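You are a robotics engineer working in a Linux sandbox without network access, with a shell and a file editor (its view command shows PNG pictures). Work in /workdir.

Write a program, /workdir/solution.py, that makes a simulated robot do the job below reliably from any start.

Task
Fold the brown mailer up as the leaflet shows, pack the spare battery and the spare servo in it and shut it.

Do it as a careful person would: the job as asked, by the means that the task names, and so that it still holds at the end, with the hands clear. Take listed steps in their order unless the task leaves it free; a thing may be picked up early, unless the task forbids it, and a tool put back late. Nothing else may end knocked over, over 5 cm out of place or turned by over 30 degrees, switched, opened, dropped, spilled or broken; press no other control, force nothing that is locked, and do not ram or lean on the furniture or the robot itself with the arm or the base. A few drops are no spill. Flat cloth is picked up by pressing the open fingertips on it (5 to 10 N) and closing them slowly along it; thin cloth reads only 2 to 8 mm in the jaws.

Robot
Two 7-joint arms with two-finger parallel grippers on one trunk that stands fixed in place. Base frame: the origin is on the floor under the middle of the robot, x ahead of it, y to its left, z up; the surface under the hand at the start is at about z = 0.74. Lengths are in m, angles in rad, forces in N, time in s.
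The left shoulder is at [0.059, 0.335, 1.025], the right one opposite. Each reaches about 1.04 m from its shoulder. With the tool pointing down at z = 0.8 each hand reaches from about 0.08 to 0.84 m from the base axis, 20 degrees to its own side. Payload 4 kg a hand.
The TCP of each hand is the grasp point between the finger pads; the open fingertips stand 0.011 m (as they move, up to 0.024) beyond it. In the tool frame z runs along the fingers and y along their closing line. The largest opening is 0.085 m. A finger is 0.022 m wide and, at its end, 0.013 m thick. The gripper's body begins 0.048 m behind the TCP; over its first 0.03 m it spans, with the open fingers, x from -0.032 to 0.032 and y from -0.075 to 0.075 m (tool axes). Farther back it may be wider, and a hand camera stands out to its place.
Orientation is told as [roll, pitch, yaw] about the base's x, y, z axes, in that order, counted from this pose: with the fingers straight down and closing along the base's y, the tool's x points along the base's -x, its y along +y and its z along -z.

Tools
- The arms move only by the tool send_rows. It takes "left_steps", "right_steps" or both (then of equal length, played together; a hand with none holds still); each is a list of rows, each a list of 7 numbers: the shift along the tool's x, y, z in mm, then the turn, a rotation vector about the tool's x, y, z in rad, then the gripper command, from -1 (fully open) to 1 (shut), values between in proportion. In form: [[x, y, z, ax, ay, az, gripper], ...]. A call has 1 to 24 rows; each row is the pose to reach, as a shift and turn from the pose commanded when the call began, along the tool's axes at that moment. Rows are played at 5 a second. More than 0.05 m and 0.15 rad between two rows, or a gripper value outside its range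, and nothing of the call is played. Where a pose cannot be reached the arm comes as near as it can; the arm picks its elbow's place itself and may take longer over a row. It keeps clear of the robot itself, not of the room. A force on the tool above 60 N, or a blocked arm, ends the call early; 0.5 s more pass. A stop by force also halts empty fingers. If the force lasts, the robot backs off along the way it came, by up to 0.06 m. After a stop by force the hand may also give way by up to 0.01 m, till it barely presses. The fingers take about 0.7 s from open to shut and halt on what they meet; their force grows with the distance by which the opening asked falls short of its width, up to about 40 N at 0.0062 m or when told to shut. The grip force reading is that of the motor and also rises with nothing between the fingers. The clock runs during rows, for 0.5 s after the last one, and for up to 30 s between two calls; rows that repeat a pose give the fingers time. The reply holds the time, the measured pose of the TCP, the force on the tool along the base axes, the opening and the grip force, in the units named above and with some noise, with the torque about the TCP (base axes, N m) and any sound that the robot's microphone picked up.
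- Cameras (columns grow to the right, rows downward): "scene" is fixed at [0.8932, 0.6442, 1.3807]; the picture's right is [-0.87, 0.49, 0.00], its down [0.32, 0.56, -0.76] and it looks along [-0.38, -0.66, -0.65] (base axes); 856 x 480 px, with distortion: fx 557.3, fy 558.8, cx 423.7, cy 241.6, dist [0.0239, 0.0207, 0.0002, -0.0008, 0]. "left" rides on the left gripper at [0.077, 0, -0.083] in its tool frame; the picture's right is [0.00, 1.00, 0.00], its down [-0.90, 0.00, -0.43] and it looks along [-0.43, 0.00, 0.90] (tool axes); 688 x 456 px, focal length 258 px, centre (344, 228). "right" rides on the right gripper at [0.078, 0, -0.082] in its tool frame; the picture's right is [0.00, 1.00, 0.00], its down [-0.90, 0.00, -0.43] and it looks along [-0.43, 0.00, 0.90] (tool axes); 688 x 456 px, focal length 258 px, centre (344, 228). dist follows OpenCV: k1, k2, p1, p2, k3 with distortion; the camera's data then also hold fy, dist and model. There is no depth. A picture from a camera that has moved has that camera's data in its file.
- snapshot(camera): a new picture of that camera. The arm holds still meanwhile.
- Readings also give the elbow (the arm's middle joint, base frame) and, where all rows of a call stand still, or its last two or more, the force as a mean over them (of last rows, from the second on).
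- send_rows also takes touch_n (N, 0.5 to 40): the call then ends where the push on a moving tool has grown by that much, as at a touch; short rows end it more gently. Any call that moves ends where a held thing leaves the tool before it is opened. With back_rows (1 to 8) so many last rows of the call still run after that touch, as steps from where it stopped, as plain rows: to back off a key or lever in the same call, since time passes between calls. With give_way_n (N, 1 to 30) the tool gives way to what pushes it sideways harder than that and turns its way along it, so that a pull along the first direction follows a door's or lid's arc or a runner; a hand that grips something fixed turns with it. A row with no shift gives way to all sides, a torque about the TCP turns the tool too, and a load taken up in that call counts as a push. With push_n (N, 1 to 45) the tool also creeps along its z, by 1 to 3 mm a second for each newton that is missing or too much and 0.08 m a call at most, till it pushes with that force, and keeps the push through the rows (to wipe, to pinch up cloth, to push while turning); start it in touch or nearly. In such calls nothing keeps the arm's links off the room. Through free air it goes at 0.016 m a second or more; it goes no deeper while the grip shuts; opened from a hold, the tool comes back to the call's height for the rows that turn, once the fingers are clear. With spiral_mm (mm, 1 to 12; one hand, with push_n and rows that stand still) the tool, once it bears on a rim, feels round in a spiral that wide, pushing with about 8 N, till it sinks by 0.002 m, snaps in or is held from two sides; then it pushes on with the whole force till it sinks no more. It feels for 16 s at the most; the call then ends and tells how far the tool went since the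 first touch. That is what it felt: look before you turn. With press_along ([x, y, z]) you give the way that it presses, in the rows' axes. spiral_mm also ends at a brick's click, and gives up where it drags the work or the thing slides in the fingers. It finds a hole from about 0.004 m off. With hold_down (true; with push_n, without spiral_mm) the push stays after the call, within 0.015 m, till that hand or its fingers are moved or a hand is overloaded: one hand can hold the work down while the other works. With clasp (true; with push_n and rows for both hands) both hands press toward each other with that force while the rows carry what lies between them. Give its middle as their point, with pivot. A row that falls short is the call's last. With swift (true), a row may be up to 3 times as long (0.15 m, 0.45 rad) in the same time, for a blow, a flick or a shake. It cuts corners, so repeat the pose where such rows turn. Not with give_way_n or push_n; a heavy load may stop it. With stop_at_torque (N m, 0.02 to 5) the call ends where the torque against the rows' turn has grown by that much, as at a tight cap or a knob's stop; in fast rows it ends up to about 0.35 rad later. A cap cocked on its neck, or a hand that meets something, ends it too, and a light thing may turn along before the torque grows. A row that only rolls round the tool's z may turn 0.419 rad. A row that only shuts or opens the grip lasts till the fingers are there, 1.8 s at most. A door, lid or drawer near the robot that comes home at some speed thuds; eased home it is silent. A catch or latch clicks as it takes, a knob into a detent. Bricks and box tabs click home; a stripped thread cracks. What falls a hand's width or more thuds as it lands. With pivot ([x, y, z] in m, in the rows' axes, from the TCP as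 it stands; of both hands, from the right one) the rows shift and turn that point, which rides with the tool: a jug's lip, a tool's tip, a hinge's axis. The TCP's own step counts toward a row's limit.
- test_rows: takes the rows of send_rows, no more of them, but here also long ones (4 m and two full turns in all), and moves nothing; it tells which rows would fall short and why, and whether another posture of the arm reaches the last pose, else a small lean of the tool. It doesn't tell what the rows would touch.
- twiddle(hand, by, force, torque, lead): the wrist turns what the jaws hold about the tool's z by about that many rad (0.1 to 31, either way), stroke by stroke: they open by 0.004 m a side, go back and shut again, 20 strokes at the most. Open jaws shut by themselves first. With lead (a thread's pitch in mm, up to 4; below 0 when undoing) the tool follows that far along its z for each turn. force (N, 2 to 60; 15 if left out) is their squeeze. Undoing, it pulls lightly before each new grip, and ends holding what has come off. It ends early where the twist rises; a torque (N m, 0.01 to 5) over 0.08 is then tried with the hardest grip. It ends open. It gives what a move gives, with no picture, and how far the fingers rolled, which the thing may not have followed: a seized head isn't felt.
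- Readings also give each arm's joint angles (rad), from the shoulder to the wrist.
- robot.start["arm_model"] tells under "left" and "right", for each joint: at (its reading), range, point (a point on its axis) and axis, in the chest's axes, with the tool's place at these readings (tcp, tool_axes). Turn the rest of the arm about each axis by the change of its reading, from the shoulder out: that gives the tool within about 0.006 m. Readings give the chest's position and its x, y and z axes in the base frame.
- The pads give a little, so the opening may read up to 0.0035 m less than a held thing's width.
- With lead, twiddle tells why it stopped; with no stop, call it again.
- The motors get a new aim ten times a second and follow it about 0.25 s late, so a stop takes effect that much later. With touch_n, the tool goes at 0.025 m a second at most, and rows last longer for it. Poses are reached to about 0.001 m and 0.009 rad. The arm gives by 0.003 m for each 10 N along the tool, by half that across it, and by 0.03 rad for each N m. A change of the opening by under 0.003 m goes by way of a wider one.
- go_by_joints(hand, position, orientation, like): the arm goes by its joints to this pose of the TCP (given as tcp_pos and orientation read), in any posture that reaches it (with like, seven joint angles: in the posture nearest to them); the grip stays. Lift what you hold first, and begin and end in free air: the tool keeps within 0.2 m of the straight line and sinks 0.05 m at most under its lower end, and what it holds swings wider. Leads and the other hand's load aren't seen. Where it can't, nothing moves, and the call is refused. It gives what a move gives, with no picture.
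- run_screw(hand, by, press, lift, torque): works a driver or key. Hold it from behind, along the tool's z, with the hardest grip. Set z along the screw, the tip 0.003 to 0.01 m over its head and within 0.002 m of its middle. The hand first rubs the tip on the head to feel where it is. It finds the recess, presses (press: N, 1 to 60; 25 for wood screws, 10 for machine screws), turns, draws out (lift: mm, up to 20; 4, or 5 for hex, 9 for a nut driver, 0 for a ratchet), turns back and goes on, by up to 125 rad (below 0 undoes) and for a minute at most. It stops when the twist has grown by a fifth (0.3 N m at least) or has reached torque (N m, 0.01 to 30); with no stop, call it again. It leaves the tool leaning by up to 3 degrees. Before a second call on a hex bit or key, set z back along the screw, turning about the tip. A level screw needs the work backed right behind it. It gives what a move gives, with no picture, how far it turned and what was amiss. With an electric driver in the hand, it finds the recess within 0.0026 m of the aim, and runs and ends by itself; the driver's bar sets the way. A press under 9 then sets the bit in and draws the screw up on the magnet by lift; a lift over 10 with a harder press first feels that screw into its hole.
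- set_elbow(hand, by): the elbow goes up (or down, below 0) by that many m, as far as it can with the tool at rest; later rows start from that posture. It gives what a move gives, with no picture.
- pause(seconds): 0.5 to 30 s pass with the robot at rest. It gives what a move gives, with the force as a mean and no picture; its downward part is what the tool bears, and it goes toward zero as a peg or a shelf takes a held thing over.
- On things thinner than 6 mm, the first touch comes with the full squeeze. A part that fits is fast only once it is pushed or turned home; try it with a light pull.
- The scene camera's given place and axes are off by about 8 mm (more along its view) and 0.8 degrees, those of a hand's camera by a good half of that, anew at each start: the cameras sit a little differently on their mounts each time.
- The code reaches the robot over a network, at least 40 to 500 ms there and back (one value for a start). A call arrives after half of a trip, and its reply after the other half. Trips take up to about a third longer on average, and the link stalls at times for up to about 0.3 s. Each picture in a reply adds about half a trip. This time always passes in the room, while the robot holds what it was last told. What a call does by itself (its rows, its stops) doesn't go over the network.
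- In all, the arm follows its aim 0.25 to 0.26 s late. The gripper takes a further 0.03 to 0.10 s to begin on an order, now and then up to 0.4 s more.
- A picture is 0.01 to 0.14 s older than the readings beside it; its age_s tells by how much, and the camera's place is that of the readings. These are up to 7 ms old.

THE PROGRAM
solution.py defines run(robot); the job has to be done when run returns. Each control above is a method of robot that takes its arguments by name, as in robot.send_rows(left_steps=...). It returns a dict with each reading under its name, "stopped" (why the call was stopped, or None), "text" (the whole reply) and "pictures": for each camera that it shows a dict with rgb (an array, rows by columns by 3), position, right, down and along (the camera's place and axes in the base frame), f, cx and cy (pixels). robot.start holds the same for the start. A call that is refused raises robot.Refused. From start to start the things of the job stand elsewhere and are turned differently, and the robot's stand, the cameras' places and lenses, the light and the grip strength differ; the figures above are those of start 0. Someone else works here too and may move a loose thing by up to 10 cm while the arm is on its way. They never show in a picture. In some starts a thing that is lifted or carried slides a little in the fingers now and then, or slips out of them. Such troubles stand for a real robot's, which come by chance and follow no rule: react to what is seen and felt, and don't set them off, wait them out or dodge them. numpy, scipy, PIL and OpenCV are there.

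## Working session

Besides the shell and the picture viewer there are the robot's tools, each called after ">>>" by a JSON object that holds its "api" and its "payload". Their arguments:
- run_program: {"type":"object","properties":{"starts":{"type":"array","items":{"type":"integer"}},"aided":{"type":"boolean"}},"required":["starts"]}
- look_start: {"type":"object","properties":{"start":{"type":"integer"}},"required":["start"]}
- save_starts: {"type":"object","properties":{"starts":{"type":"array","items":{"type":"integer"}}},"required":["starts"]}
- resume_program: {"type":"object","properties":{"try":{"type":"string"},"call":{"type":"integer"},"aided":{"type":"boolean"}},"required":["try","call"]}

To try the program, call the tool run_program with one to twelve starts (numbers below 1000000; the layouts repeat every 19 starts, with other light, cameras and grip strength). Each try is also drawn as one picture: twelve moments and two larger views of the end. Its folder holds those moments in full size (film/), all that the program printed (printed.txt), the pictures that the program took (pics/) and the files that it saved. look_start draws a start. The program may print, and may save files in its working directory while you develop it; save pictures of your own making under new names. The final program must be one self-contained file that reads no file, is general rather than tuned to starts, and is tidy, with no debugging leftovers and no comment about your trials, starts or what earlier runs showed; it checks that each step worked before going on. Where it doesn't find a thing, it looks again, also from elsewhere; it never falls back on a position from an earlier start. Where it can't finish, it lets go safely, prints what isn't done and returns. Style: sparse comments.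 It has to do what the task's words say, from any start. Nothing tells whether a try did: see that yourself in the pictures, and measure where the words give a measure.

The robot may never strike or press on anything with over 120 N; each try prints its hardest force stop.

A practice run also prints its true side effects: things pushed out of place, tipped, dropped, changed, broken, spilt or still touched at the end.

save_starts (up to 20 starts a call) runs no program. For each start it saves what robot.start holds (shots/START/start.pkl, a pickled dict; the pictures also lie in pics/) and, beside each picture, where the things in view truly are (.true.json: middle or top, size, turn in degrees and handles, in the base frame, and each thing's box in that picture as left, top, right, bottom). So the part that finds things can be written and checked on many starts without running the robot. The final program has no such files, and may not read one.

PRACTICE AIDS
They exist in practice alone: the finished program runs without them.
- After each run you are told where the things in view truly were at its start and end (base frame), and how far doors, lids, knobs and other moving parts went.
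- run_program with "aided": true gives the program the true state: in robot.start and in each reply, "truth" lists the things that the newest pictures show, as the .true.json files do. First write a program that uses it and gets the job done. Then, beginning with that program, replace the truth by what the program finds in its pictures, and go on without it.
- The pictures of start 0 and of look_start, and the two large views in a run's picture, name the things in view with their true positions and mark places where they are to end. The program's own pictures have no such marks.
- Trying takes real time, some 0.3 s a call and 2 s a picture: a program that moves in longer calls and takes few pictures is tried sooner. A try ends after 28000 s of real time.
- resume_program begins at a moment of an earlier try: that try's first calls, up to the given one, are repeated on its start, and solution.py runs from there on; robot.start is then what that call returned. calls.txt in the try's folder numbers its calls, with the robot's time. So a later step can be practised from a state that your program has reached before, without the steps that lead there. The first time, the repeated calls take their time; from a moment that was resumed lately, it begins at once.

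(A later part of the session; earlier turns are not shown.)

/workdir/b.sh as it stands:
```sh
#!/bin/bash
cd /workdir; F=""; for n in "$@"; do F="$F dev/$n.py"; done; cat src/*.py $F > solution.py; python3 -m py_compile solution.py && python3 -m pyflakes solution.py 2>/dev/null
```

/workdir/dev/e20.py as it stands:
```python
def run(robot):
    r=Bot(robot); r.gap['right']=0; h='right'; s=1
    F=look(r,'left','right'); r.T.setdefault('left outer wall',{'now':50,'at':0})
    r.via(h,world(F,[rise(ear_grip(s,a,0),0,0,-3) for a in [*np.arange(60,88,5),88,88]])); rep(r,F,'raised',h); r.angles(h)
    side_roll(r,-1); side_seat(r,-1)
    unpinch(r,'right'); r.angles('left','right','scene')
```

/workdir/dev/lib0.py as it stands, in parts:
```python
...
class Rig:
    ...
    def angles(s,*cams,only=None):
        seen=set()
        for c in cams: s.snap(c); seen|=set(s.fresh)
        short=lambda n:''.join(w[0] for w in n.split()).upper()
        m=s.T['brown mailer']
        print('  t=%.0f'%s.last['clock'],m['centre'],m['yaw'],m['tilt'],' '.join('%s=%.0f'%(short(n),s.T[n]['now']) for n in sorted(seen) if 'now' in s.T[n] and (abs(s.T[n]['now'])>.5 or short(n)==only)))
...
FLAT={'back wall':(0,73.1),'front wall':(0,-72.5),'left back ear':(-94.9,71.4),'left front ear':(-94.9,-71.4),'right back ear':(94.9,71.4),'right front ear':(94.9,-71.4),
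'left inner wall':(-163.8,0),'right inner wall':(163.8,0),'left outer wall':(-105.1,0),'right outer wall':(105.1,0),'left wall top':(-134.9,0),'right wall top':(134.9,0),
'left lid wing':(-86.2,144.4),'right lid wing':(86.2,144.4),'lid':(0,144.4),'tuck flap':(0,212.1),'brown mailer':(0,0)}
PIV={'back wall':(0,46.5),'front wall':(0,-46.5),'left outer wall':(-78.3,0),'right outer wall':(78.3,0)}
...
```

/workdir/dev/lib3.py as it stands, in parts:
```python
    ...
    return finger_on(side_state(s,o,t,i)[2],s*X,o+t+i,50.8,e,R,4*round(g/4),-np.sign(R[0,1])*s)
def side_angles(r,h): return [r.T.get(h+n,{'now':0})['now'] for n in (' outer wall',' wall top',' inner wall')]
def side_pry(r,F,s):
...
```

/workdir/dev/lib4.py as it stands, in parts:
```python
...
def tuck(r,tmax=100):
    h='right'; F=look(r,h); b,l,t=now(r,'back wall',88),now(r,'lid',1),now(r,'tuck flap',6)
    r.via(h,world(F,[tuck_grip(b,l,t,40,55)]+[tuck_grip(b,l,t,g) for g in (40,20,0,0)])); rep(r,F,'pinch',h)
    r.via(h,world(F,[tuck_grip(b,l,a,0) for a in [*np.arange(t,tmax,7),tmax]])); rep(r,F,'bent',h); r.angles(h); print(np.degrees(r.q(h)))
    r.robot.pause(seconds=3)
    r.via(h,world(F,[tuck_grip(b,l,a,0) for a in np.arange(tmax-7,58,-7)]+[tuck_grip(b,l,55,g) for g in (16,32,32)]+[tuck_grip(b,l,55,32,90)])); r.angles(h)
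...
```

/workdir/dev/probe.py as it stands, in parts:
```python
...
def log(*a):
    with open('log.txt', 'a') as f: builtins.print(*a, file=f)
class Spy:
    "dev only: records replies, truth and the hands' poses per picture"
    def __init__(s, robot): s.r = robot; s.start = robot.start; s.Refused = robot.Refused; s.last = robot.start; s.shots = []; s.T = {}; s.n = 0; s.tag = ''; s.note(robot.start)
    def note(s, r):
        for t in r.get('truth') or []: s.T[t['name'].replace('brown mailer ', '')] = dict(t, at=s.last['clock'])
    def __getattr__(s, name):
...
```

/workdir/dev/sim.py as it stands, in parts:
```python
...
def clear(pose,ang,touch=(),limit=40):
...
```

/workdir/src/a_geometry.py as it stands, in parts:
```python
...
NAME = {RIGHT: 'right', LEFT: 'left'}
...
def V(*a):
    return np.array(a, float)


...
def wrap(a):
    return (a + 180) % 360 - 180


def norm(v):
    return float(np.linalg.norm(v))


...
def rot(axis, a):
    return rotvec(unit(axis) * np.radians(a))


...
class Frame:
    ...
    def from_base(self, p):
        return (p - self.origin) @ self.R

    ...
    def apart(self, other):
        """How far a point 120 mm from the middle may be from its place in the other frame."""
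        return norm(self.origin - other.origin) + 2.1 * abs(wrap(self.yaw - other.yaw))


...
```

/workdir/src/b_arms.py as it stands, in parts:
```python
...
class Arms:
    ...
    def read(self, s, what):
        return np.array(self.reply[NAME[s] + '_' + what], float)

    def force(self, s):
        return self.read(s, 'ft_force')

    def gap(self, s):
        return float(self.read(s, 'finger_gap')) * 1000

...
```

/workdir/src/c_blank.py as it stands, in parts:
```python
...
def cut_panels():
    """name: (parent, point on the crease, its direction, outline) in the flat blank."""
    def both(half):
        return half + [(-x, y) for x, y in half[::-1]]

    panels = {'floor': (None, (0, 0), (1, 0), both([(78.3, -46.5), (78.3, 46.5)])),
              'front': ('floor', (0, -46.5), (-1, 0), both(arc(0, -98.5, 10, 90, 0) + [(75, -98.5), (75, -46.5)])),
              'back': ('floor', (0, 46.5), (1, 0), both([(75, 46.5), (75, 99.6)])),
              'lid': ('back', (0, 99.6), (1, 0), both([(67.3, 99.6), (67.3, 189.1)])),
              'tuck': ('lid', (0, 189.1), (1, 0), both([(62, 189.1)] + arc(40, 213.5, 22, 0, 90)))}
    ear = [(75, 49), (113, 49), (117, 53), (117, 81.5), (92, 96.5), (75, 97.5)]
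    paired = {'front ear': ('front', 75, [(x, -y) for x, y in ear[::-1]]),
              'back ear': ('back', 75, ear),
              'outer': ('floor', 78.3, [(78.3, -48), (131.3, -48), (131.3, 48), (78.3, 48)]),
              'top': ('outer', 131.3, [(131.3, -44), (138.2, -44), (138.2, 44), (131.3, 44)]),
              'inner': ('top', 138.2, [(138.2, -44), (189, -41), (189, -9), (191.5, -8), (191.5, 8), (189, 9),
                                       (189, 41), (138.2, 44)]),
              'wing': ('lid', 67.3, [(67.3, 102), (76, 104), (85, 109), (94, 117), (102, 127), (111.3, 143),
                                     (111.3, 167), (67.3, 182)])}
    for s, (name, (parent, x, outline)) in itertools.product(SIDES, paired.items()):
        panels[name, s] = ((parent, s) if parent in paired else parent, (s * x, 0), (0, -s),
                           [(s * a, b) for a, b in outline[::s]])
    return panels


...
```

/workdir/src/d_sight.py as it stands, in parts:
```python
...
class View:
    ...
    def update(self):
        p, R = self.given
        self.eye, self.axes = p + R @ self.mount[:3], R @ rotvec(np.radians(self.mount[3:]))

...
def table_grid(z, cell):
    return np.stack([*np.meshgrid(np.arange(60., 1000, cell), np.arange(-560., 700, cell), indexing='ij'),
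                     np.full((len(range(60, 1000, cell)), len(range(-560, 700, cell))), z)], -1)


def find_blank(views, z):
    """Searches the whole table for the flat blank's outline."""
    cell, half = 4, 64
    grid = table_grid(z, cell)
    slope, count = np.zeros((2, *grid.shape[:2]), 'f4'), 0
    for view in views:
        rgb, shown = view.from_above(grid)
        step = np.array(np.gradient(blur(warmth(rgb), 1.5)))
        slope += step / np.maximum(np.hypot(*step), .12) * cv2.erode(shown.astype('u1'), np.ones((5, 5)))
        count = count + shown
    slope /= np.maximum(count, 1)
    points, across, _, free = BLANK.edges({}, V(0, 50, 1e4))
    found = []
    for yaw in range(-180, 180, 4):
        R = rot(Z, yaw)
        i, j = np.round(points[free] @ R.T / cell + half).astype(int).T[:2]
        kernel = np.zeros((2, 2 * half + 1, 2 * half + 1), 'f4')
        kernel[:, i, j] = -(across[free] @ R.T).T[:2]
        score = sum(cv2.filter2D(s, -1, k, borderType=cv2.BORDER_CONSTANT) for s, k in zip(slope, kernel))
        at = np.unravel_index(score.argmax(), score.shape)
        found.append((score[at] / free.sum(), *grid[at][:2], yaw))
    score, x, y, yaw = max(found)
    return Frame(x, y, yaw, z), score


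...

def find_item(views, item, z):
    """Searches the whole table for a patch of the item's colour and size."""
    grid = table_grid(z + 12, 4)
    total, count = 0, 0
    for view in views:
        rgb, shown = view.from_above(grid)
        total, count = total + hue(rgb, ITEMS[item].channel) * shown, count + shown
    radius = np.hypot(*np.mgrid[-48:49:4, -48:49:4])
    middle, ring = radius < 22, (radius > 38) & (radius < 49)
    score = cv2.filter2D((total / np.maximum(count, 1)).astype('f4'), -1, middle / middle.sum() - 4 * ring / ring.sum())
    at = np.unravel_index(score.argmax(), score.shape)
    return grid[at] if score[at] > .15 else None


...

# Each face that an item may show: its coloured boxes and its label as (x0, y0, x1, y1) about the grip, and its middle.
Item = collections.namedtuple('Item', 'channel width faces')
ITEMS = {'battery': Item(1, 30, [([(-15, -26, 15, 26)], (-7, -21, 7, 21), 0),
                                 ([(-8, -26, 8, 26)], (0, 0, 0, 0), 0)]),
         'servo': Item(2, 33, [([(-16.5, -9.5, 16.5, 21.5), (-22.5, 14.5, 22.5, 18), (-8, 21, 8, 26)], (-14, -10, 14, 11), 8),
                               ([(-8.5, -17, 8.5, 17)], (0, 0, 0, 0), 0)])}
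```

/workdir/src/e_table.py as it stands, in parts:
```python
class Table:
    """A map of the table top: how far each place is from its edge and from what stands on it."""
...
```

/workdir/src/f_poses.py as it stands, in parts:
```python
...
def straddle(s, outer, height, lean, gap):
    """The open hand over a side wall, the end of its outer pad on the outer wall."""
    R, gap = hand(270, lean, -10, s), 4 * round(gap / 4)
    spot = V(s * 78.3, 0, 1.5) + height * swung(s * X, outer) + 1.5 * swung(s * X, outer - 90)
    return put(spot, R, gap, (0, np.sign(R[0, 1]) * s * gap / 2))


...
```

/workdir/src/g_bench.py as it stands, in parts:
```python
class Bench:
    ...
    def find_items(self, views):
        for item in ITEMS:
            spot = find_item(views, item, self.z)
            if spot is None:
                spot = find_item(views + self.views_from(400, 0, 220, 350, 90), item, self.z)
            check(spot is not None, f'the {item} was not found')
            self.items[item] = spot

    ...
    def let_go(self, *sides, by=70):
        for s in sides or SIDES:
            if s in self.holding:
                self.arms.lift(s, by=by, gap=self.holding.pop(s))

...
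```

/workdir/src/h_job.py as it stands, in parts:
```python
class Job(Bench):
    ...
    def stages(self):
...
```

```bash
        self.move(s, [rim(6), rim(2)])
        self.arms.bear(s, 35)
        self.look()


E
cat > src/h_job.py <<'E'
class Job(Bench):
    def lay_out(self):
        self.survey()
        self.places = self.table.work_places(self.arms.chain)

    def pick(self, item, top):
        """Grips the item. Returns the hand, the item's offset from the grip along the fingers' width, and the grip."""
        spot = self.items[item]
        s = self.nearer_hand(spot)
        R = hand(180 - s * 80)
        self.arms.reach({s: put(spot + 110 * Z - 45 * R[:, 0], R, 70)}, self.z + top)
        found = find_grip(self.view(s), item, spot)
        check(found, f'the {item} has moved')
        grip, offset = found
        if abs(wrap(grip.yaw - 90 - (180 - s * 80))) > 90:
            grip, offset = grip.moved(0, 0, 180), -offset
        width = ITEMS[item].width
        pose = grip.pose(opened(put((0, 0, 5.5), hand(-90, 0, -8)), width + 22))
        self.arms.reach({s: shifted(pose, 0, 0, 22)})
        self.holding[s] = width + 22
        check(not self.arms.play({s: [pose]}, step=5, touch_n=5), f'a finger came down on the {item}')
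        self.arms.play({s: [opened(pose, gap) for gap in (width + 6, width, 0, 0)]})
        check(self.arms.gap(s) > 10, f'the {item} was not gripped')
        return s, offset, grip

    def put_down(self, s, item, pose):
        """Lowers the held item till it rests, opens a little and draws back."""
        self.arms.play({s: [shifted(pose, 0, 0, 14)]})
        check(self.arms.gap(s) > 10, f'the {item} slipped out')
        self.holding[s] = gap = self.arms.gap(s) + 10
        self.arms.play({s: [shifted(pose, 0, 0, -1)]}, step=3, touch_n=4)
        free = opened(self.arms.aim[s], gap)
        self.arms.play({s: [free] * 3 + [shifted(free, *-free[1][:, 2] * d) for d in (6, 20, 75)]})
        del self.holding[s]

    def clear_way(self, taken):
        """Sets aside an item that lies in the area taken, if there is one."""
        room = self.table.distance(~taken)
        for item, spot in self.items.items():
            if self.table.at(room, spot) < 38:
                others = [p for other, p in self.items.items() if other != item]
                place = self.table.parking(taken, spot, others, self.arms.chain[self.nearer_hand(spot)])
                if self.table.at(room, place) < self.table.at(room, spot) + 12:
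                    continue
                top = 230 if self.angles else 35
                s, offset, grip = self.pick(item, top)
                pose = shifted(self.arms.aim[s], *(place - grip.to_base((0, offset, 0)))[:2], 0)
                self.arms.play({s: self.arms.glide(s, shifted(pose, 0, 0, 25), self.z + top + 24, 0)})
                self.put_down(s, item, pose)
                return True
        return False

    def herd(self, stage):
        """Clasps the blank between two fingertips and slides it to the place for this stage."""
        goal, filling = self.places[stage], BLANK.filling({}, 8)
        near_half = np.vstack([filling[filling[:, 1] < 100], [(s * x, y, 0) for s in SIDES for x, y in FINGER_ROOM]])
        outline = near_half if stage else np.vstack([filling, [(-140, 68, 0), (140, 68, 0), (0, 265, 0)]])
        for _ in range(9):
            self.find_items(self.overview())
            route = self.table.route(self.frame, goal, outline)
            later = [] if stage else self.table.route(goal, self.places[1], near_half)
            taken = self.table.mask([f.to_base(outline) for f in route] + [f.to_base(near_half) for f in later])
            if self.clear_way(self.table.grown(taken, 6)):
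                continue
            if self.frame.apart(goal) < 8:
                return
            route, clasp = max((self.clasp(route, ends) for ends in CLASPS[stage]), key=lambda c: len(c[0]))
            check(len(route) > 1, 'the mailer is out of reach')
            before = self.frame
            self.arrive({s: clasp(s, 9, 45) for s in SIDES}, 150)
            close = [(7, 15), (7, 4), (7, .3), (3, .3), (0, .3), (-2, .3), (-2, .3)]
            stopped = self.arms.play({s: [self.frame.pose(clasp(s, *k)) for k in close]
                                      + [f.pose(clasp(s, -2, .3)) for f in route[1:] + route[-1:]] for s in SIDES})
            if stopped:
                self.arms.lift(*SIDES)
                self.frame = before
                raise Failed('the hands were stopped while sliding the mailer: ' + stopped)
            self.frame = route[-1]
            self.arms.play({s: [self.frame.pose(clasp(s, *k)) for k in ((0, .3), (4, 1), (6, 10), (6, 90))] for s in SIDES})
            self.look()
            if self.frame.apart(goal) < 8:
                return
        raise Failed('the mailer did not get to its place')

    def clasp(self, route, ends):
        """As much of the route as the hands can follow at these two edges, and their poses there."""
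        ends = sorted((V(*end, 0) for end in ends), key=lambda end: self.frame.to_base(end)[1])
        spot, out = dict(zip(SIDES, ends)), dict(zip(SIDES, (unit(ends[0] - ends[1]), unit(ends[1] - ends[0]))))

        def within_reach(frame):
            tips = {s: frame.to_base(spot[s] + 11 * out[s] + 24 * Z) for s in SIDES}
            return (frame.R @ out[LEFT])[1] > cosd(58) and all(
                250 < self.arms.chain[s].stretch(tip, DOWN) < 725 and tip[0] > 190 for s, tip in tips.items())

        route = list(itertools.takewhile(within_reach, route))

        def pose(s, play, z):
            middle = route[len(route) // 2]
            bearing = middle.R.T @ (middle.to_base(spot[s]) - self.arms.chain[s].shoulder)
            camera = out[s] * np.sign(out[s] @ bearing)
            return put(spot[s] + (11 + play) * out[s] + z * Z, hand(np.degrees(np.arctan2(camera[1], camera[0]))))

        return route, pose

    def pry(self, s, hinge, out, length, R, overlap, limit):
        """Lifts a flat flap by friction on its cut edge, so that it stays a little bent."""
        def pose(a, radius, z):
            return put(V(*hinge, z) + radius * swung(out, a) + 11 * out, R)

        self.reach({s: pose(0, length + 5, 14)})
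        push = [(5, 4), (5, .5), (2, 0), (0, -1), (-3, -2), (-.7 * overlap, -3), (-overlap, -3.5), (-overlap, -3.5)]
        self.move(s, [pose(0, length + d, z) for d, z in push])
        self.move(s, [pose(a, length - overlap, min(a, 30) / 10 - 3.5) for a in (2, 4, 6, *sweep(9, limit, 4), limit)])
        away = pose(limit - 5, length + 10, 0)
        self.move(s, [pose(limit, length - overlap / 2, 0), pose(limit, length + 2, 0), away, shifted(away, *20 * out + 25 * Z)])

    def first_hand(self):
        return -self.nearer_hand(self.places[0].to_base((0, 236, 0)))

    def raise_front(self):
        s, R, hinge = self.first_hand(), hand(90), V(0, -46.5, 1.5)
        if self.frame.apart(self.places[0]) > 20:
            self.herd(0)
        self.hold_flat(-s, (-s * 28, 28), hand(135, -20, 26, s), 35, (0, -5), put((-s * 28, -125, 70), R), 120)
        self.look(unsure={'front': (0, 100)} if self.angles else ())
        if self.angle('front')[0] < 14:
            self.pry(s, (-s * 28, -46.5), -Y, 52, R, 9, 55)
            self.look(unsure={'front': (0, 46)})
            check(self.angles['front'] > 12, 'the front wall did not lift')
        arc = [under(hinge + s * 36 * X, -Y, a, 52, R) for a in sweep(self.angles['front'], 150, 10)]
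        self.move(s, [shifted(arc[0], 0, y, z) for y, z in ((-22, 10), (-20, 0), (-8, 0))] + arc + arc[-1:])
        self.arms.wait(8)
        self.move(s, [under(hinge + s * 36 * X, -Y, a, 52, R) for a in (140, 128, 116, *sweep(104, 70, 6))])
        self.arms.lift(s)
        self.let_go()
        self.angles.update({'front': 88, ('front ear', RIGHT): -18, ('front ear', LEFT): -18})
        self.look(unsure={'front': (0, 110)})
        check(self.angles['front'] > 78, 'the front wall did not stay up')

    def raise_back(self):
        s = -self.first_hand()
        if self.frame.apart(self.places[0]) > 25:
            self.herd(0)
        if self.angle('tuck')[0] < 35 and self.angle('back')[0] < 20:
            self.bend_tuck(s)

        def grip(a, gap=0):
            R = hand(0, 0, -np.interp(a, [60, 135], [0, 15]), -s)
            radius = np.interp(a, [0, 30], [142.6, 144.6])
            return opened(put(V(s * 10, 46.5, 1.5) + radius * swung(Y, a) - 20.5 * R[:, 2], R), gap)

        self.hold_flat(-s, (-s * 160, 0), hand(90, 28, 0, -s), 30, (0, 0), shifted(grip(0, 56), 0, 11, 60), 140)
        self.look()
        self.holding[s] = 56
        self.move(s, [shifted(grip(0, gap), 0, y, 0) for y, gap in ((11, 56), (6, 42), (2, 28), (0, 14), (0, 0), (0, 0), (0, 0))])
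        self.move(s, [grip(a) for a in sweep(4, 137, 6)])
        self.arms.wait(6)
        self.move(s, [grip(a) for a in sweep(130, 80, 8)] + [grip(80, gap) for gap in (20, 40, 60, 60)] + [shifted(grip(80, 60), 0, 0, 60)])
        del self.holding[s]
        self.let_go()
        self.angles.update(back=78, lid=1, tuck=6)
        self.overview({'back': (0, 100)})
        check(self.angles['back'] > 62, 'the back wall did not stay up')

    def bend_tuck(self, s):
        """Stands the tuck up, to give the fingers something to take the back by."""
        R, hinge = hand(-90, -5, 0, -s), V(s * 15, 189.1, 1.5)
        self.reach({s: put((s * 60, 255, 160), hand(-90))}, 150)
        self.hold_flat(-s, (-s * 25, 155), hand(-62, 15, -30, -s), 30, (0, 4), put((s * 30, 260, 120), hand(-90)), 150)
        self.look()
        if self.angle('tuck')[0] < 14:
            self.pry(s, hinge[:2], Y, 47, hand(-90), 9, 48)
            self.look(unsure={'tuck': (0, 46)})
            check(self.angles['tuck'] > 10, 'the tuck did not lift')
        arc = [under(hinge, Y, a, 47, R) for a in sweep(self.angles['tuck'], 105, 9)]
        back = [under(hinge, Y, a, 47, R) for a in sweep(95, 45, 10)]
        self.move(s, [shifted(arc[0], 0, y, z) for y, z in ((14, 10), (12, 0), (5, 0))] + arc + arc[-1:])
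        self.move(s, back + [shifted(back[-1], 0, 10, z) for z in (10, 60)])
        self.look(unsure={'tuck': (0, 80)})
        self.let_go(by=100)
        check(self.angles['tuck'] > 32, 'the tuck did not stay up')

    def fold_ear(self, s, end):
        wall = 'back' if end > 0 else 'front'
        ear = wall + ' ear', s
        self.hold_front(-s, put((s * 150, -80, 110), hand(270, 20, -5, s)), self.places[1])

        def pose(a):
            return ear_pose(s, end, self.angles[wall], a)

        start = np.clip(self.angle(ear)[0], -25, 40)
        behind = shifted(pose(start), 0, end * 8, 0)
        self.reach({s: shifted(behind, s * 45, 0, 45)})
        self.move(s, [shifted(behind, s * 25, 0, 5), behind] + [pose(a) for a in (*sweep(start, 160, 12), 160)])
        self.arms.wait(1)
        self.move(s, [pose(a) for a in sweep(150, 80, 10)] + [shifted(pose(75), s * x, 0, z) for x, z in ((10, 0), (45, 40), (55, 70))])
        self.angles[ear] = 90
        self.look(unsure={'back': (45, 95), ear: (-30, 120)})
        check(self.angles[ear] > 60, f'the {NAME[s]} {ear[0]} did not stay in')

    def roll_side(self, s):
        names = outer, top, inner = ('outer', s), ('top', s), ('inner', s)
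        self.hold_front(-s, put((s * 205, -26, 80), hand(180, 0, 0, s)), self.places[1])
        if self.angle(outer)[0] < 30:
            if self.angle(inner)[0] < 14:
                self.pry(s, (s * 133, -26), s * X, 55.3, hand(180, 0, 0, s), 8, 61)
                self.look(unsure={inner: (0, 50)})
                check(self.angles[inner] > 12, f'the {NAME[s]} side did not lift')
            o, t, i = self.angle(*names)
            keys = (o, t, i, 14, 8), (o + 20, t + 6, i + 6, 15, 10), (60, t + 6, i + 8, 15, 12), (93, t + 10, i + 14, 15, 12), (92, 15, 95, 14, 12)
            path = [side_pose(s, *key) for key in keyed(keys, 8)]
            self.reach({s: shifted(path[0], s * 15, 0, 30)})
            self.move(s, [shifted(path[0], s * x, 0, 0) for x in (15, 5)] + path)
            self.arms.wait(1)
            self.move(s, [shifted(path[-1], s * x, 0, z) for x, z in ((0, 12), (5, 26), (15, 42), (35, 58), (65, 66), (95, 60))])
            self.angles.update({outer: 49, top: 3, inner: 47})
            self.look(unsure={outer: (0, 80)})
            check(self.angles[outer] > 30, f'the {NAME[s]} side did not stay up')
        self.iron(s)
        if self.angles['back'] < 78:
            self.hold_back(-s)
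        self.lock(s)

    def iron(self, s):
        """Creases the top strip, which is too narrow to fold along with the inner wall."""
        o, t, i = self.angle(('outer', s), ('top', s), ('inner', s))
        path = [side_pose(s, *key) for key in keyed([(o, t, i, 45, 30), (90, t + 3, i + 3, 45, 30)], 8)]
        keys = (10, 30, 5), (20, 30, 12), (35, 28, 18), (55, 20, 22), (75, 8, 26), (92, 0, 30)
        self.reach({s: shifted(path[0], s * 15, 0, 0)})
        self.move(s, path + [iron_pose(s, *key) for key in keys for _ in range(3)])
        self.arms.wait(6)
        self.move(s, [shifted(iron_pose(s, 90, 0, 0), s * x, 0, z) for x, z in ((0, 2), (4, 10), (12, 22), (20, 40), (20, 55))])
        self.angles.update({('outer', s): 49, ('top', s): 50, ('inner', s): 47})
        self.look(unsure={'back': (45, 95)})

    def hold_back(self, s):
        """Holds the back wall upright by its ear, so that the other ear lies wholly inside the side wall."""
        self.let_go(s)
        self.arrive({s: ear_grip(s, self.angles['back'], 28, 50)})
        back = self.angles['back']
        self.holding[s] = 26
        self.move(s, [ear_grip(s, back, gap) for gap in (28, 28, 0, 0)])
        self.move(s, [shifted(ear_grip(s, a, 0), 0, 0, -3) for a in (*sweep(back, 88, 5), 88)])
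        self.angles['back'] = 88
        self.look(unsure={'back': (45, 95)})
        check(self.angles['back'] > 80, 'the back wall did not come upright')

    def lock(self, s):
        """Swings the inner wall down between the open fingers and drags its tab into the slot."""
        keys = [(45, 44, 32, 44), (70, 44, 27, 44), (91, 45, 18, 40), (91, 37, 10, 38), (91, 30, 4, 32), (91, 26, 0, 24),
                (91, 27, 0, 20), (91, 28, 0, 16), (91, 29, 0, 12), (91, 31, 0, 8), (91, 31, 0, 4)]
        path = [straddle(s, *key) for key in keyed(keys, 7)]
        self.holding[s] = 30
        self.move(s, [shifted(path[0], s * x, 0, z) for x, z in ((10, 55), (5, 25), (3, 10))] + path)
        for height in 25, 19, 13:
            if 'click' not in self.arms.heard:
                self.move(s, [straddle(s, 91, height, 0, 4)])
        clicked = 'click' in self.arms.heard
        self.let_go(s)
        if clicked:
            seat = put((s * 75, 0, 61), hand(270, 0, -10, s))
            self.move(s, [shifted(seat, 0, 0, 25), shifted(seat, 0, 0, 12), shifted(seat, 0, 0, 3), seat])
            self.arms.bear(s, 25)
            self.arms.lift(s)
            self.angles.update({('outer', s): 90, ('top', s): 90, ('inner', s): 90})
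        self.let_go()
        self.look(unsure={'back': (45, 95), ('outer', s): (30, 96)})
        check(self.angles['outer', s] > 84, f'the {NAME[s]} side did not lock')

    def settle(self):
        """Takes the box to the place where both hands can get at its lid."""
        if self.frame.apart(self.places[2]) > 25:
            self.hold_front(LEFT, put((170, -40, 130), hand(0, 10)), self.places[2])
            self.let_go()

    def packed(self, item):
        x, y, _ = self.frame.from_base(self.items[item])
        return abs(x) < 56 and abs(y) < 35

    def pack(self, item):
        self.settle()
        self.find_items(self.overview())
        if self.packed(item):
            return
        others = [self.frame.from_base(spot)[0] for other, spot in self.items.items() if self.packed(other)]
        slot = -np.sign(others[0]) if others else -self.nearer_hand(self.items[item])
        s, offset, _ = self.pick(item, 230)
        pose = put((slot * 27, 8 - offset, 12.5), hand(-90, -slot * 12, -8))
        above = shifted(pose, *-70 * pose[1][:, 2])
        beside = shifted(above, np.sign(self.frame.from_base(self.items[item])[0]) * 190 - above[0][0], -20, 0)
        self.reach({-s: put((-s * 190, -20, 200), hand(90, 0, 0, -s), 85)})
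        self.reach({s: beside})
        self.look(-s)
        self.reach({s: above})
        self.put_down(s, item, self.frame.pose(pose))
        self.find_items(self.overview())
        check(self.packed(item), f'the {item} is not in the box')

    def fold_wing(self, s):
        self.settle()
        self.hold_rim(-s, shifted(wing_pose(s, *self.angle('back', 'lid'), 0), s * 60, 10, 20))
        back, lid = self.angle('back', 'lid')
        start, inward = wing_pose(s, back, lid, 0), lid_axes(back, lid)[2]
        keys = (back, lid, 0), (back + 1, 8, 12), (back + 1, 12, 40), (back + 1, 9, 75), (back, 4, 100), (back, 0, 130), (back, 0, 163)
        self.move(s, [shifted(start, s * 60, 10, 0), shifted(start, *s * 30 * X - 10 * inward), shifted(start, *-10 * inward)]
                  + [wing_pose(s, *key) for key in keyed(keys, 8)])
        self.arms.wait(6)
        path = [wing_pose(s, back, 0, a) for a in (152, 140, 128, 116, 108, 101, 95, 89, 83, 77, 70)]
        self.move(s, path + [shifted(path[-1], s * 50, 0, 20)])
        self.angles['wing', s] = 95
        self.look(unsure={('wing', s): (0, 120)})
        check(self.angles['wing', s] > 80, f'the {NAME[s]} wing did not stay in')

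    def fold_tuck(self):
        self.settle()
        self.hold_rim(LEFT, tuck_grip(*self.angle('back', 'lid', 'tuck'), 40, 90))
        back, lid, tuck = self.angle('back', 'lid', 'tuck')
        self.move(RIGHT, [tuck_grip(back, lid, tuck, 40, 55)] + [tuck_grip(back, lid, tuck, gap) for gap in (40, 20, 0, 0)]
                  + [tuck_grip(back, lid, a, 0) for a in sweep(tuck, 100, 7)])
        self.arms.wait(3)
        self.move(RIGHT, [tuck_grip(back, lid, a, 0) for a in sweep(93, 62, 7)]
                  + [tuck_grip(back, lid, 55, gap) for gap in (16, 32, 32)] + [tuck_grip(back, lid, 55, 32, 90)])
        self.angles['tuck'] = 53
        self.look(unsure={'tuck': (0, 90)})
        check(self.angles['tuck'] > 35, 'the tuck did not stay bent')

    def shut_lid(self):
        self.settle()
        self.hold_rim(LEFT, put((130, 0, 260), hand(180, 20), 80))
        back, lid = self.angle('back', 'lid')
        keys = [(back + lid, 15, 0, 80), (115, 20, -6, 80), (145, 25, -14, 80), (145, 25, -13, 56), corner_key(144, 75),
                corner_key(143, 95), corner_key(143, 113), corner_key(158, 113), (158, 25, 15, 48), (170, 28, 5, 52), (184, 30, 0, 56)]
        path = [corner_pose(back, *key) for pair in zip(keys, keys[1:]) for key in keyed(pair, 6)]
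        self.reach({RIGHT: shifted(path[0], 0, 8, 70)})
        self.move(RIGHT, [shifted(path[0], 0, 8, 0)] + path)
        self.arms.wait(8)
        self.move(RIGHT, [shifted(path[-1], 0, 0, z) for z in (3, 6, 9, 12, 16, 24, 40, 80)])
        self.let_go()
        self.arms.wait(3)
        self.angles.update(lid=178 - back, tuck=88)
        self.overview({'lid': (0, 100)})
        check(self.angles['back'] + self.angles['lid'] > 170, 'the lid did not stay shut')

    def recover(self):
        """Frees both hands and finds the mailer again."""
        for s in SIDES:
            self.arms.sync(s)
            self.holding.setdefault(s, None)
        self.let_go()
        if self.table:
            self.overview()

    def stages(self):
        return [('finding the things', self.lay_out), ('the front wall', self.raise_front), ('the back wall', self.raise_back),
                ('moving the mailer back', self.herd, 1),
                *[('an ear', self.fold_ear, s, end) for s in SIDES for end in (-1, 1)],
                ('the left side', self.roll_side, LEFT), ('the right side', self.roll_side, RIGHT),
                *[('packing the ' + item, self.pack, item) for item in ITEMS],
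                ('the left wing', self.fold_wing, LEFT), ('the tuck', self.fold_tuck), ('the right wing', self.fold_wing, RIGHT),
                ('shutting the lid', self.shut_lid)]

    def attempt(self, name, stage, *args):
        for tries in range(4):
            try:
                if tries:
                    self.recover()
                stage(*args)
                return True
            except (Failed, self.arms.robot.Refused) as trouble:
                print(f'{name}: {trouble}')
        return False


# Pairs of opposite edges to clasp: on the flat blank, and once its back stands.
CLASPS = [[((117, 68), (-117, 68)), ((28, 236), (28, -98.5))], [((189, 24), (-189, 24))]]
FINGER_ROOM = (225, -26), (215, 0), (215, 24), (150, 75), (150, -75)


def run(robot):
    job = Job(robot)
    stages = job.stages()
    while stages and job.attempt(*stages[0]):
        stages.pop(0)
    if stages:
        job.let_go()
        job.rise(230)
        print('Not done: ' + ', '.join(stage[0] for stage in stages))
    else:
        print('The mailer is folded, packed and shut.')


E
python3 - <<'E'
p='/workdir/src/b_arms.py'; s=open(p).read()
s=s.replace('''    def bear(self, s, force):
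        """Pushes straight down and keeps that push while the other hand works."""
        self.play({s: [self.aim[s]] * 8}, push_n=force, hold_down=True, press_along=(-Z @ self.aim[s][1]).tolist())
''','''    def bear(self, s, force, shift=None):
        """Pushes straight down and keeps that push while the other hand works."""
        path = [self.aim[s]] * 8 if shift is None else [shifted(self.aim[s], *shift * k) for k in (.5, 1, 1, 1)]
        self.play({s: path}, push_n=force, hold_down=True, press_along=(-Z @ self.aim[s][1]).tolist())
''')
open(p,'w').write(s)
p='/workdir/src/a_geometry.py'; s=open(p).read()
s=s.replace('''def V(*a):''','''def check(condition, trouble):
    if not condition:
        raise Failed(trouble)


def V(*a):''')
open(p,'w').write(s)
E
./b.sh; cat > tmp/v6.py <<'E'
__name__='x'
exec(open('/workdir/tmp/v3.py').read())
ims=[]
for k in range(19):
    s=pickle.load(open(f'/workdir/shots/{k}/start.pkl','rb')); M={q:np.zeros(6) for q in SIDES}
    vs=[View(s['pictures'][NAME[q]],q,M[q],[pose_of(s,j) for j in SIDES]) for q in SIDES]
    if k in (0,9): vs+=[view_of(x,M) for x in load('056_start%d'%k)]
    F,sc=find_blank(vs,740); F,_,sh=fit(vs,F,{},{},calibrate=True); T=truth(k); out=[]
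    for n in ITEMS:
        p=find_item(vs,n,740); t=T['spare '+n]; c=V(*t['centre'])*1000
        if p is None: out.append((n,None)); continue
        v=min(vs,key=lambda v:norm(v.eye-p)+1000*(not v.from_above(p[None,None])[1].all())); g=find_grip(v,n,p)
        out.append((n,(p-c)[:2],g and ((g[0].to_base((0,g[1],0))-c)[:2],wrap(g[0].yaw-t['yaw']))))
    print(k,out)
E
time python3 tmp/v6.py
```

```text
0 [('battery', array([-2.,  1.]), (array([1., 0.]), 93.0)), ('servo', array([0., 0.]), (array([ -1., -10.]), 86.0))]
1 [('battery', array([ 0., -2.]), (array([  4., -10.]), 85.0)), ('servo', array([ 393., -173.]), (array([ 384.7, -168.1]), 70.0))]
2 [('battery', array([ 7., -2.]), (array([4., 0.]), -87.0)), ('servo', array([1., 0.]), (array([-0.1,  0.4]), 2.0))]
3 [('battery', array([ 1., -1.]), (array([ 0., -1.]), -89.0)), ('servo', array([2., 2.]), (array([ 8., -7.]), 89.0))]
4 [('battery', array([-2.,  3.]), (array([ 0., -2.]), -91.0)), ('servo', array([1., 2.]), (array([ 0.7, -2.2]), 3.0))]
5 [('battery', array([-5., -6.]), (array([-2., -4.]), 90.0)), ('servo', array([-2., -6.]), (array([ -2., -13.]), -94.0))]
6 [('battery', array([ 0., -6.]), (array([4., 3.]), 89.0)), ('servo', array([-6.,  0.]), (array([ -5., -10.]), 85.0))]
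7 [('battery', array([478., 857.]), (array([480., 840.]), 90.0)), ('servo', array([ 0., -3.]), (array([ -4., -11.]), 85.0))]
8 [('battery', array([-5., 10.]), (array([0., 8.]), -89.0)), ('servo', array([-2.,  9.]), (array([ 8., 11.]), -95.0))]
9 [('battery', array([ 1., -5.]), (array([ 2., -2.]), 91.0)), ('servo', array([-1.,  1.]), (array([-8., -5.]), 84.0))]
10 [('battery', array([384., 830.]), (array([385., 821.]), -176.0)), ('servo', array([-2.,  0.]), (array([-9.,  1.]), -96.0))]
11 [('battery', array([-6., -4.]), (array([-5.,  1.]), 90.0)), ('servo', array([-5.,  4.]), (array([-4.7,  1.1]), 3.0))]
12 [('battery', array([-5.,  0.]), (array([0., 2.]), 90.0)), ('servo', array([-2.,  1.]), (array([8., 9.]), -92.0))]
13 [('battery', array([-1.,  4.]), (array([-4.,  2.]), -91.0)), ('servo', None)]
14 [('battery', array([ 3., -2.]), None), ('servo', array([-2., -1.]), (array([-7., -6.]), 87.0))]
15 [('battery', array([1., 5.]), (array([-4.,  2.]), -89.0)), ('servo', array([-4.,  6.]), (array([-7., -5.]), 87.0))]
16 [('battery', array([-2.,  4.]), (array([-3.,  0.]), 90.0)), ('servo', array([ 0., -1.]), (array([ 4., 10.]), -92.0))]
17 [('battery', array([ 6., -5.]), (array([ 4., -2.]), -91.0)), ('servo', array([ 6., -5.]), (array([  7., -11.]), 88.0))]
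18 [('battery', array([188., 800.]), (array([199., 802.]), 69.0)), ('servo', array([-1.,  1.]), (array([7., 2.]), -95.0))]
real	1m35.270s
user	1m32.107s
sys	0m0.664s
```

```bash
cd /workdir && python3 - <<'E'
p='/workdir/src/d_sight.py'; s=open(p).read()
a=s.index("    found = []\n    for (boxes, label, offset), yaw"); b=s.index("# Each face")
s=s[:a]+'''    for boxes, label, offset in kind.faces:
        found = []
        for yaw in range(0, 360, 3):
            local = square @ rot(Z, yaw)[:2, :2]
            depth = [np.minimum(local - b[:2], b[2:] - local).min(2) for b in (label, *boxes)]
            inside = np.clip(np.max(depth[1:], 0) + .5, 0, 1)
            weight = inside * (depth[0] < 0) - (1 - inside) * (np.max(depth[1:], 0) > -7)
            score = cv2.filter2D(colour, -1, weight, borderType=cv2.BORDER_CONSTANT)
            at = np.unravel_index(score.argmax(), score.shape)
            found.append((score[at] / weight[weight > 0].sum(), *grid[at][:2], yaw))
        score, x, y, yaw = max(found)
        if score > .5:
            return Frame(x, y, yaw, near[2] - 12), offset
    return None


'''+s[b:]
s=s.replace("def find_item(views, item, z):","def find_item(views, item, frame):").replace("grid = table_grid(z + 12, 4)","grid = table_grid(frame.origin[2] + 12, 4)")
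s=s.replace('''4 * ring / ring.sum())
''','''4 * ring / ring.sum())
    score -= np.maximum(np.linalg.norm(grid - frame.origin, axis=2) - 400, 0) / 300
''')
open(p,'w').write(s)
p='/workdir/src/g_bench.py'; s=open(p).read()
s=s.replace("item, self.z)","item, self.frame)")
open(p,'w').write(s)
E
cat > dev/harness.py <<'E'
import sys, traceback, zlib, base64, copy
TN = {'front': 'front wall', 'back': 'back wall', 'lid': 'lid', 'tuck': 'tuck flap'}
for _s in SIDES:
    for _a, _b in (('front ear', 'front ear'), ('back ear', 'back ear'), ('outer', 'outer wall'), ('top', 'wall top'), ('inner', 'inner wall'), ('wing', 'lid wing')): TN[_a, _s] = NAME[_s] + ' ' + _b
def short(n): return n[:2].upper() if isinstance(n, str) else NAME[n[1]][0] + ''.join(w[0] for w in n[0].split()).upper()
PIV = {'back wall': (0, 46.5), 'front wall': (0, -46.5), 'left outer wall': (-78.3, 0), 'right outer wall': (78.3, 0), 'brown mailer': (0, 0)}
def true_state(T):
    ang = {k: T[n]['now'] for k, n in TN.items() if n in T}
    if 'brown mailer' not in T: return None, ang
    yaw = T['brown mailer']['yaw']; R = rot(Z, yaw)[:2, :2]
    o = np.mean([V(*T[n].get('pivot', T[n]['centre'])[:2]) * 1000 - R @ p for n, p in PIV.items() if n in T], 0)
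    return Frame(*o, yaw, 740), ang
OVERRIDE = True; STOP_AT = None; STATE = None
def fresh(spy, n): return {t['name'].replace('brown mailer ', ''): t for s in spy.shots[-n:] for t in s['truth'] or []}
def where():
    f = sys._getframe(2); out = []
    while f and len(out) < 2:
        if f.f_code.co_name not in ('look', 'arrive', 'move', 'reach', 'attempt', 'run', 'play', 'locate'): out.append('%s:%d' % (f.f_code.co_name, f.f_lineno))
        f = f.f_back
    return out[0] if out else ''
class DevJob(Job):
    looks = []
    def locate(self, views, unsure):
        spy = self.arms.robot; T = fresh(spy, len(views)); F, A = true_state(T); bad = None; t0 = time.process_time()
        self.looks.append(dict(shots=list(range(len(spy.shots) - len(views), len(spy.shots))), frame=(*self.frame.origin[:2], self.frame.yaw, self.z), angles=dict(self.angles), unsure=unsure, mount=copy.deepcopy(self.mount), where=where(), tag=spy.tag))
        pickle.dump(self.looks, open('looks.pkl', 'wb'))
        try: Job.locate(self, views, unsure)
        except Failed as e: bad = e
        msg = '  look%d n=%d %s %s' % (len(self.looks) - 1, spy.n, where(), bad or '')
        if F: msg += ' (%.0f %.0f %.0f) err %.1f %.1f %.1f' % (*F.origin[:2], F.yaw, *F.from_base(self.frame.origin)[:2], wrap(self.frame.yaw - F.yaw)) + (' TILT %s' % T['brown mailer']['tilt'] if T['brown mailer']['tilt'] > 1 else '')
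        else: msg += ' est (%.0f %.0f %.0f)' % (*self.frame.origin[:2], self.frame.yaw); A = A or {k: self.angles[k] for k in unsure if k in self.angles}
        msg += ' | ' + ' '.join('%s%s=%.0f' % ('?' * (k in unsure), short(k), a) + ('[%.0f]' % self.angles.get(k, 0) if abs(a - self.angles.get(k, 0)) > (3 if k in unsure else 8) else '') for k, a in A.items() if abs(a) > 1.5 or k in unsure or abs(self.angles.get(k, 0)) > 8)
        if OVERRIDE and F:
            if bad or F.apart(self.frame) > 4.5: self.frame = F; msg += ' FRAME!'
            for k, a in A.items():
                if abs(a - self.angles.get(k, 0)) > (6 if k in unsure or k == 'back' else 12): self.angles[k] = a; msg += ' %s!' % short(k)
        elif bad: log(msg); raise bad
        log(msg)
    def find_items(self, views):
        try: Job.find_items(self, views)
        except Failed as e:
            log('  ITEMS', e)
            if not OVERRIDE: raise
        T = fresh(self.arms.robot, len(views)); msg = '  items'
        for k in ITEMS:
            t = T.get('spare ' + k)
            if t:
                c = V(*t['centre']) * 1000; e = norm((self.items.get(k, c + 999) - c)[:2]); msg += ' %s %s m%s yaw %.0f tilt %s err %.0f' % (k, c, self.frame.from_base(c)[:2], wrap(t['yaw'] - self.frame.yaw), t['tilt'], e)
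                if e > 20 and OVERRIDE: self.items[k] = V(*c[:2], self.z + 12); msg += ' ITEM!'
            else: msg += ' %s %s' % (k, self.items.get(k))
        log(msg)
    def pick(self, item, top):
        s, offset, grip = r = Job.pick(self, item, top); t = fresh(self.arms.robot, 1).get('spare ' + item)
        log('  picked', item, NAME[s], 'gap %.1f' % self.arms.gap(s), t and ('err', grip.from_base(V(*t['centre']) * 1000)[:2] - (0, offset), wrap(grip.yaw - t['yaw'])))
        return r
    def attempt(self, name, stage, *args):
        spy = self.arms.robot; spy.tag = name + str(list(args)); k = [x[1:] for x in self.stages()].index((stage, *args))
        log('== %d %s call %d t=%.0f' % (k, spy.tag, spy.moved, spy.last['clock']))
        st = {a: b for a, b in self.__dict__.items() if a != 'arms'}; st['frame'] = self.frame and (*self.frame.origin[:2], self.frame.yaw, self.z)
        st['places'] = [(*f.origin[:2], f.yaw, self.z) for f in getattr(self, 'places', [])]
        st['table'] = self.table and (self.table.inside.astype('i2'), self.table.clear.astype('i2')); st['aim'] = self.arms.aim
        open('state%d.txt' % k, 'w').write('%d %s' % (spy.moved, base64.b64encode(zlib.compress(pickle.dumps((k, st)))).decode()))
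        if k == STOP_AT: return False
        ok = Job.attempt(self, name, stage, *args)
        if k == 0 and ok: log('  z %.1f' % self.z, 'places', [f.origin[:2] for f in self.places], 'mount', self.mount)
        return ok
_play = Arms.play
def play(self, paths, step=25, **o):
    r = _play(self, paths, step, **o); f = {s: self.force(s) for s in SIDES}
    if r or self.heard or max(norm(f[s]) for s in paths) > 4:
        log('     n=%d %s' % (self.robot.n, where()), ' '.join('%s%s g%.0f' % (NAME[s][0], f[s].round(), self.gap(s)) for s in SIDES if norm(f[s]) > 2.5), r or '', self.heard)
    return r
Arms.play = play
def print(*a): log('!!', *a); builtins.print(*a)
def run(robot):
    job = DevJob(Spy(robot)); stages = job.stages()
    if STATE:
        k, st = pickle.loads(zlib.decompress(base64.b64decode(STATE))); stages = stages[k:]; job.arms.aim = st.pop('aim')
        tb = Table.__new__(Table); tb.grid = table_grid(st['z'], 4); tb.inside, tb.clear = (x.astype('f4') for x in st['table'])
        job.__dict__.update(st, frame=Frame(*st['frame']), places=[Frame(*p) for p in st['places']], table=tb)
    try:
        while stages and job.attempt(*stages[0]): stages.pop(0)
    except Exception: log(traceback.format_exc()); raise
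    job.let_go(); job.arms.robot.snapshot(camera='scene'); T = job.arms.robot.T
    log('END', 'not done: ' + stages[0][0] if stages else 'DONE', 't=%.0f' % job.arms.robot.last['clock'], ' '.join('%s=%.0f' % (short(k), a) for k, a in true_state(T)[1].items()))
E
sed -i 's/s.n = 0; s.tag/s.n = 0; s.moved = 0; s.tag/; s/if name != .test_rows.: s.last = r/s.last = r; s.moved = s.n if name == "send_rows" else s.moved/' dev/probe.py
cat > r.sh <<'E'
#!/bin/bash
# r.sh [-r RUN STAGE] ["python statements"]: build the dev program
cd /workdir; : > dev/opt.py
if [ "$1" = -r ]; then read n st < runs/$2/state$3.txt; echo "STATE = '$st'" >> dev/opt.py; echo "resume $2 call $n"; shift 3; fi
echo "$1" >> dev/opt.py; ./b.sh probe harness opt
E
chmod +x r.sh; ./r.sh "STOP_AT=4"; head -5 runs/056_start0/calls.txt; head -c 600 runs/056_start0/replies.txt | head -3; grep -c . runs/056_start0/calls.txt; grep -- '---' runs/056_start0/replies.txt | tail -2; tail -2 runs/056_start0/calls.txt
```

```text
1 2.3 s send_rows
2 2.3 s snapshot
3 2.4 s snapshot
4 5.7 s send_rows
5 5.7 s snapshot
--- 1  send_rows {'right_steps': 8, 'left_steps': 8}
clock: 2.3
left_tcp_pos: [0.3395, 0.2283, 1.0905]
20
--- 19  send_rows {'left_steps': 1}
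--- 20  send_rows {'left_steps': 7}
19 25.2 s send_rows
20 27.2 s send_rows
```

```bash
cd /workdir && ./r.sh ""
```

```text
(no output)
```

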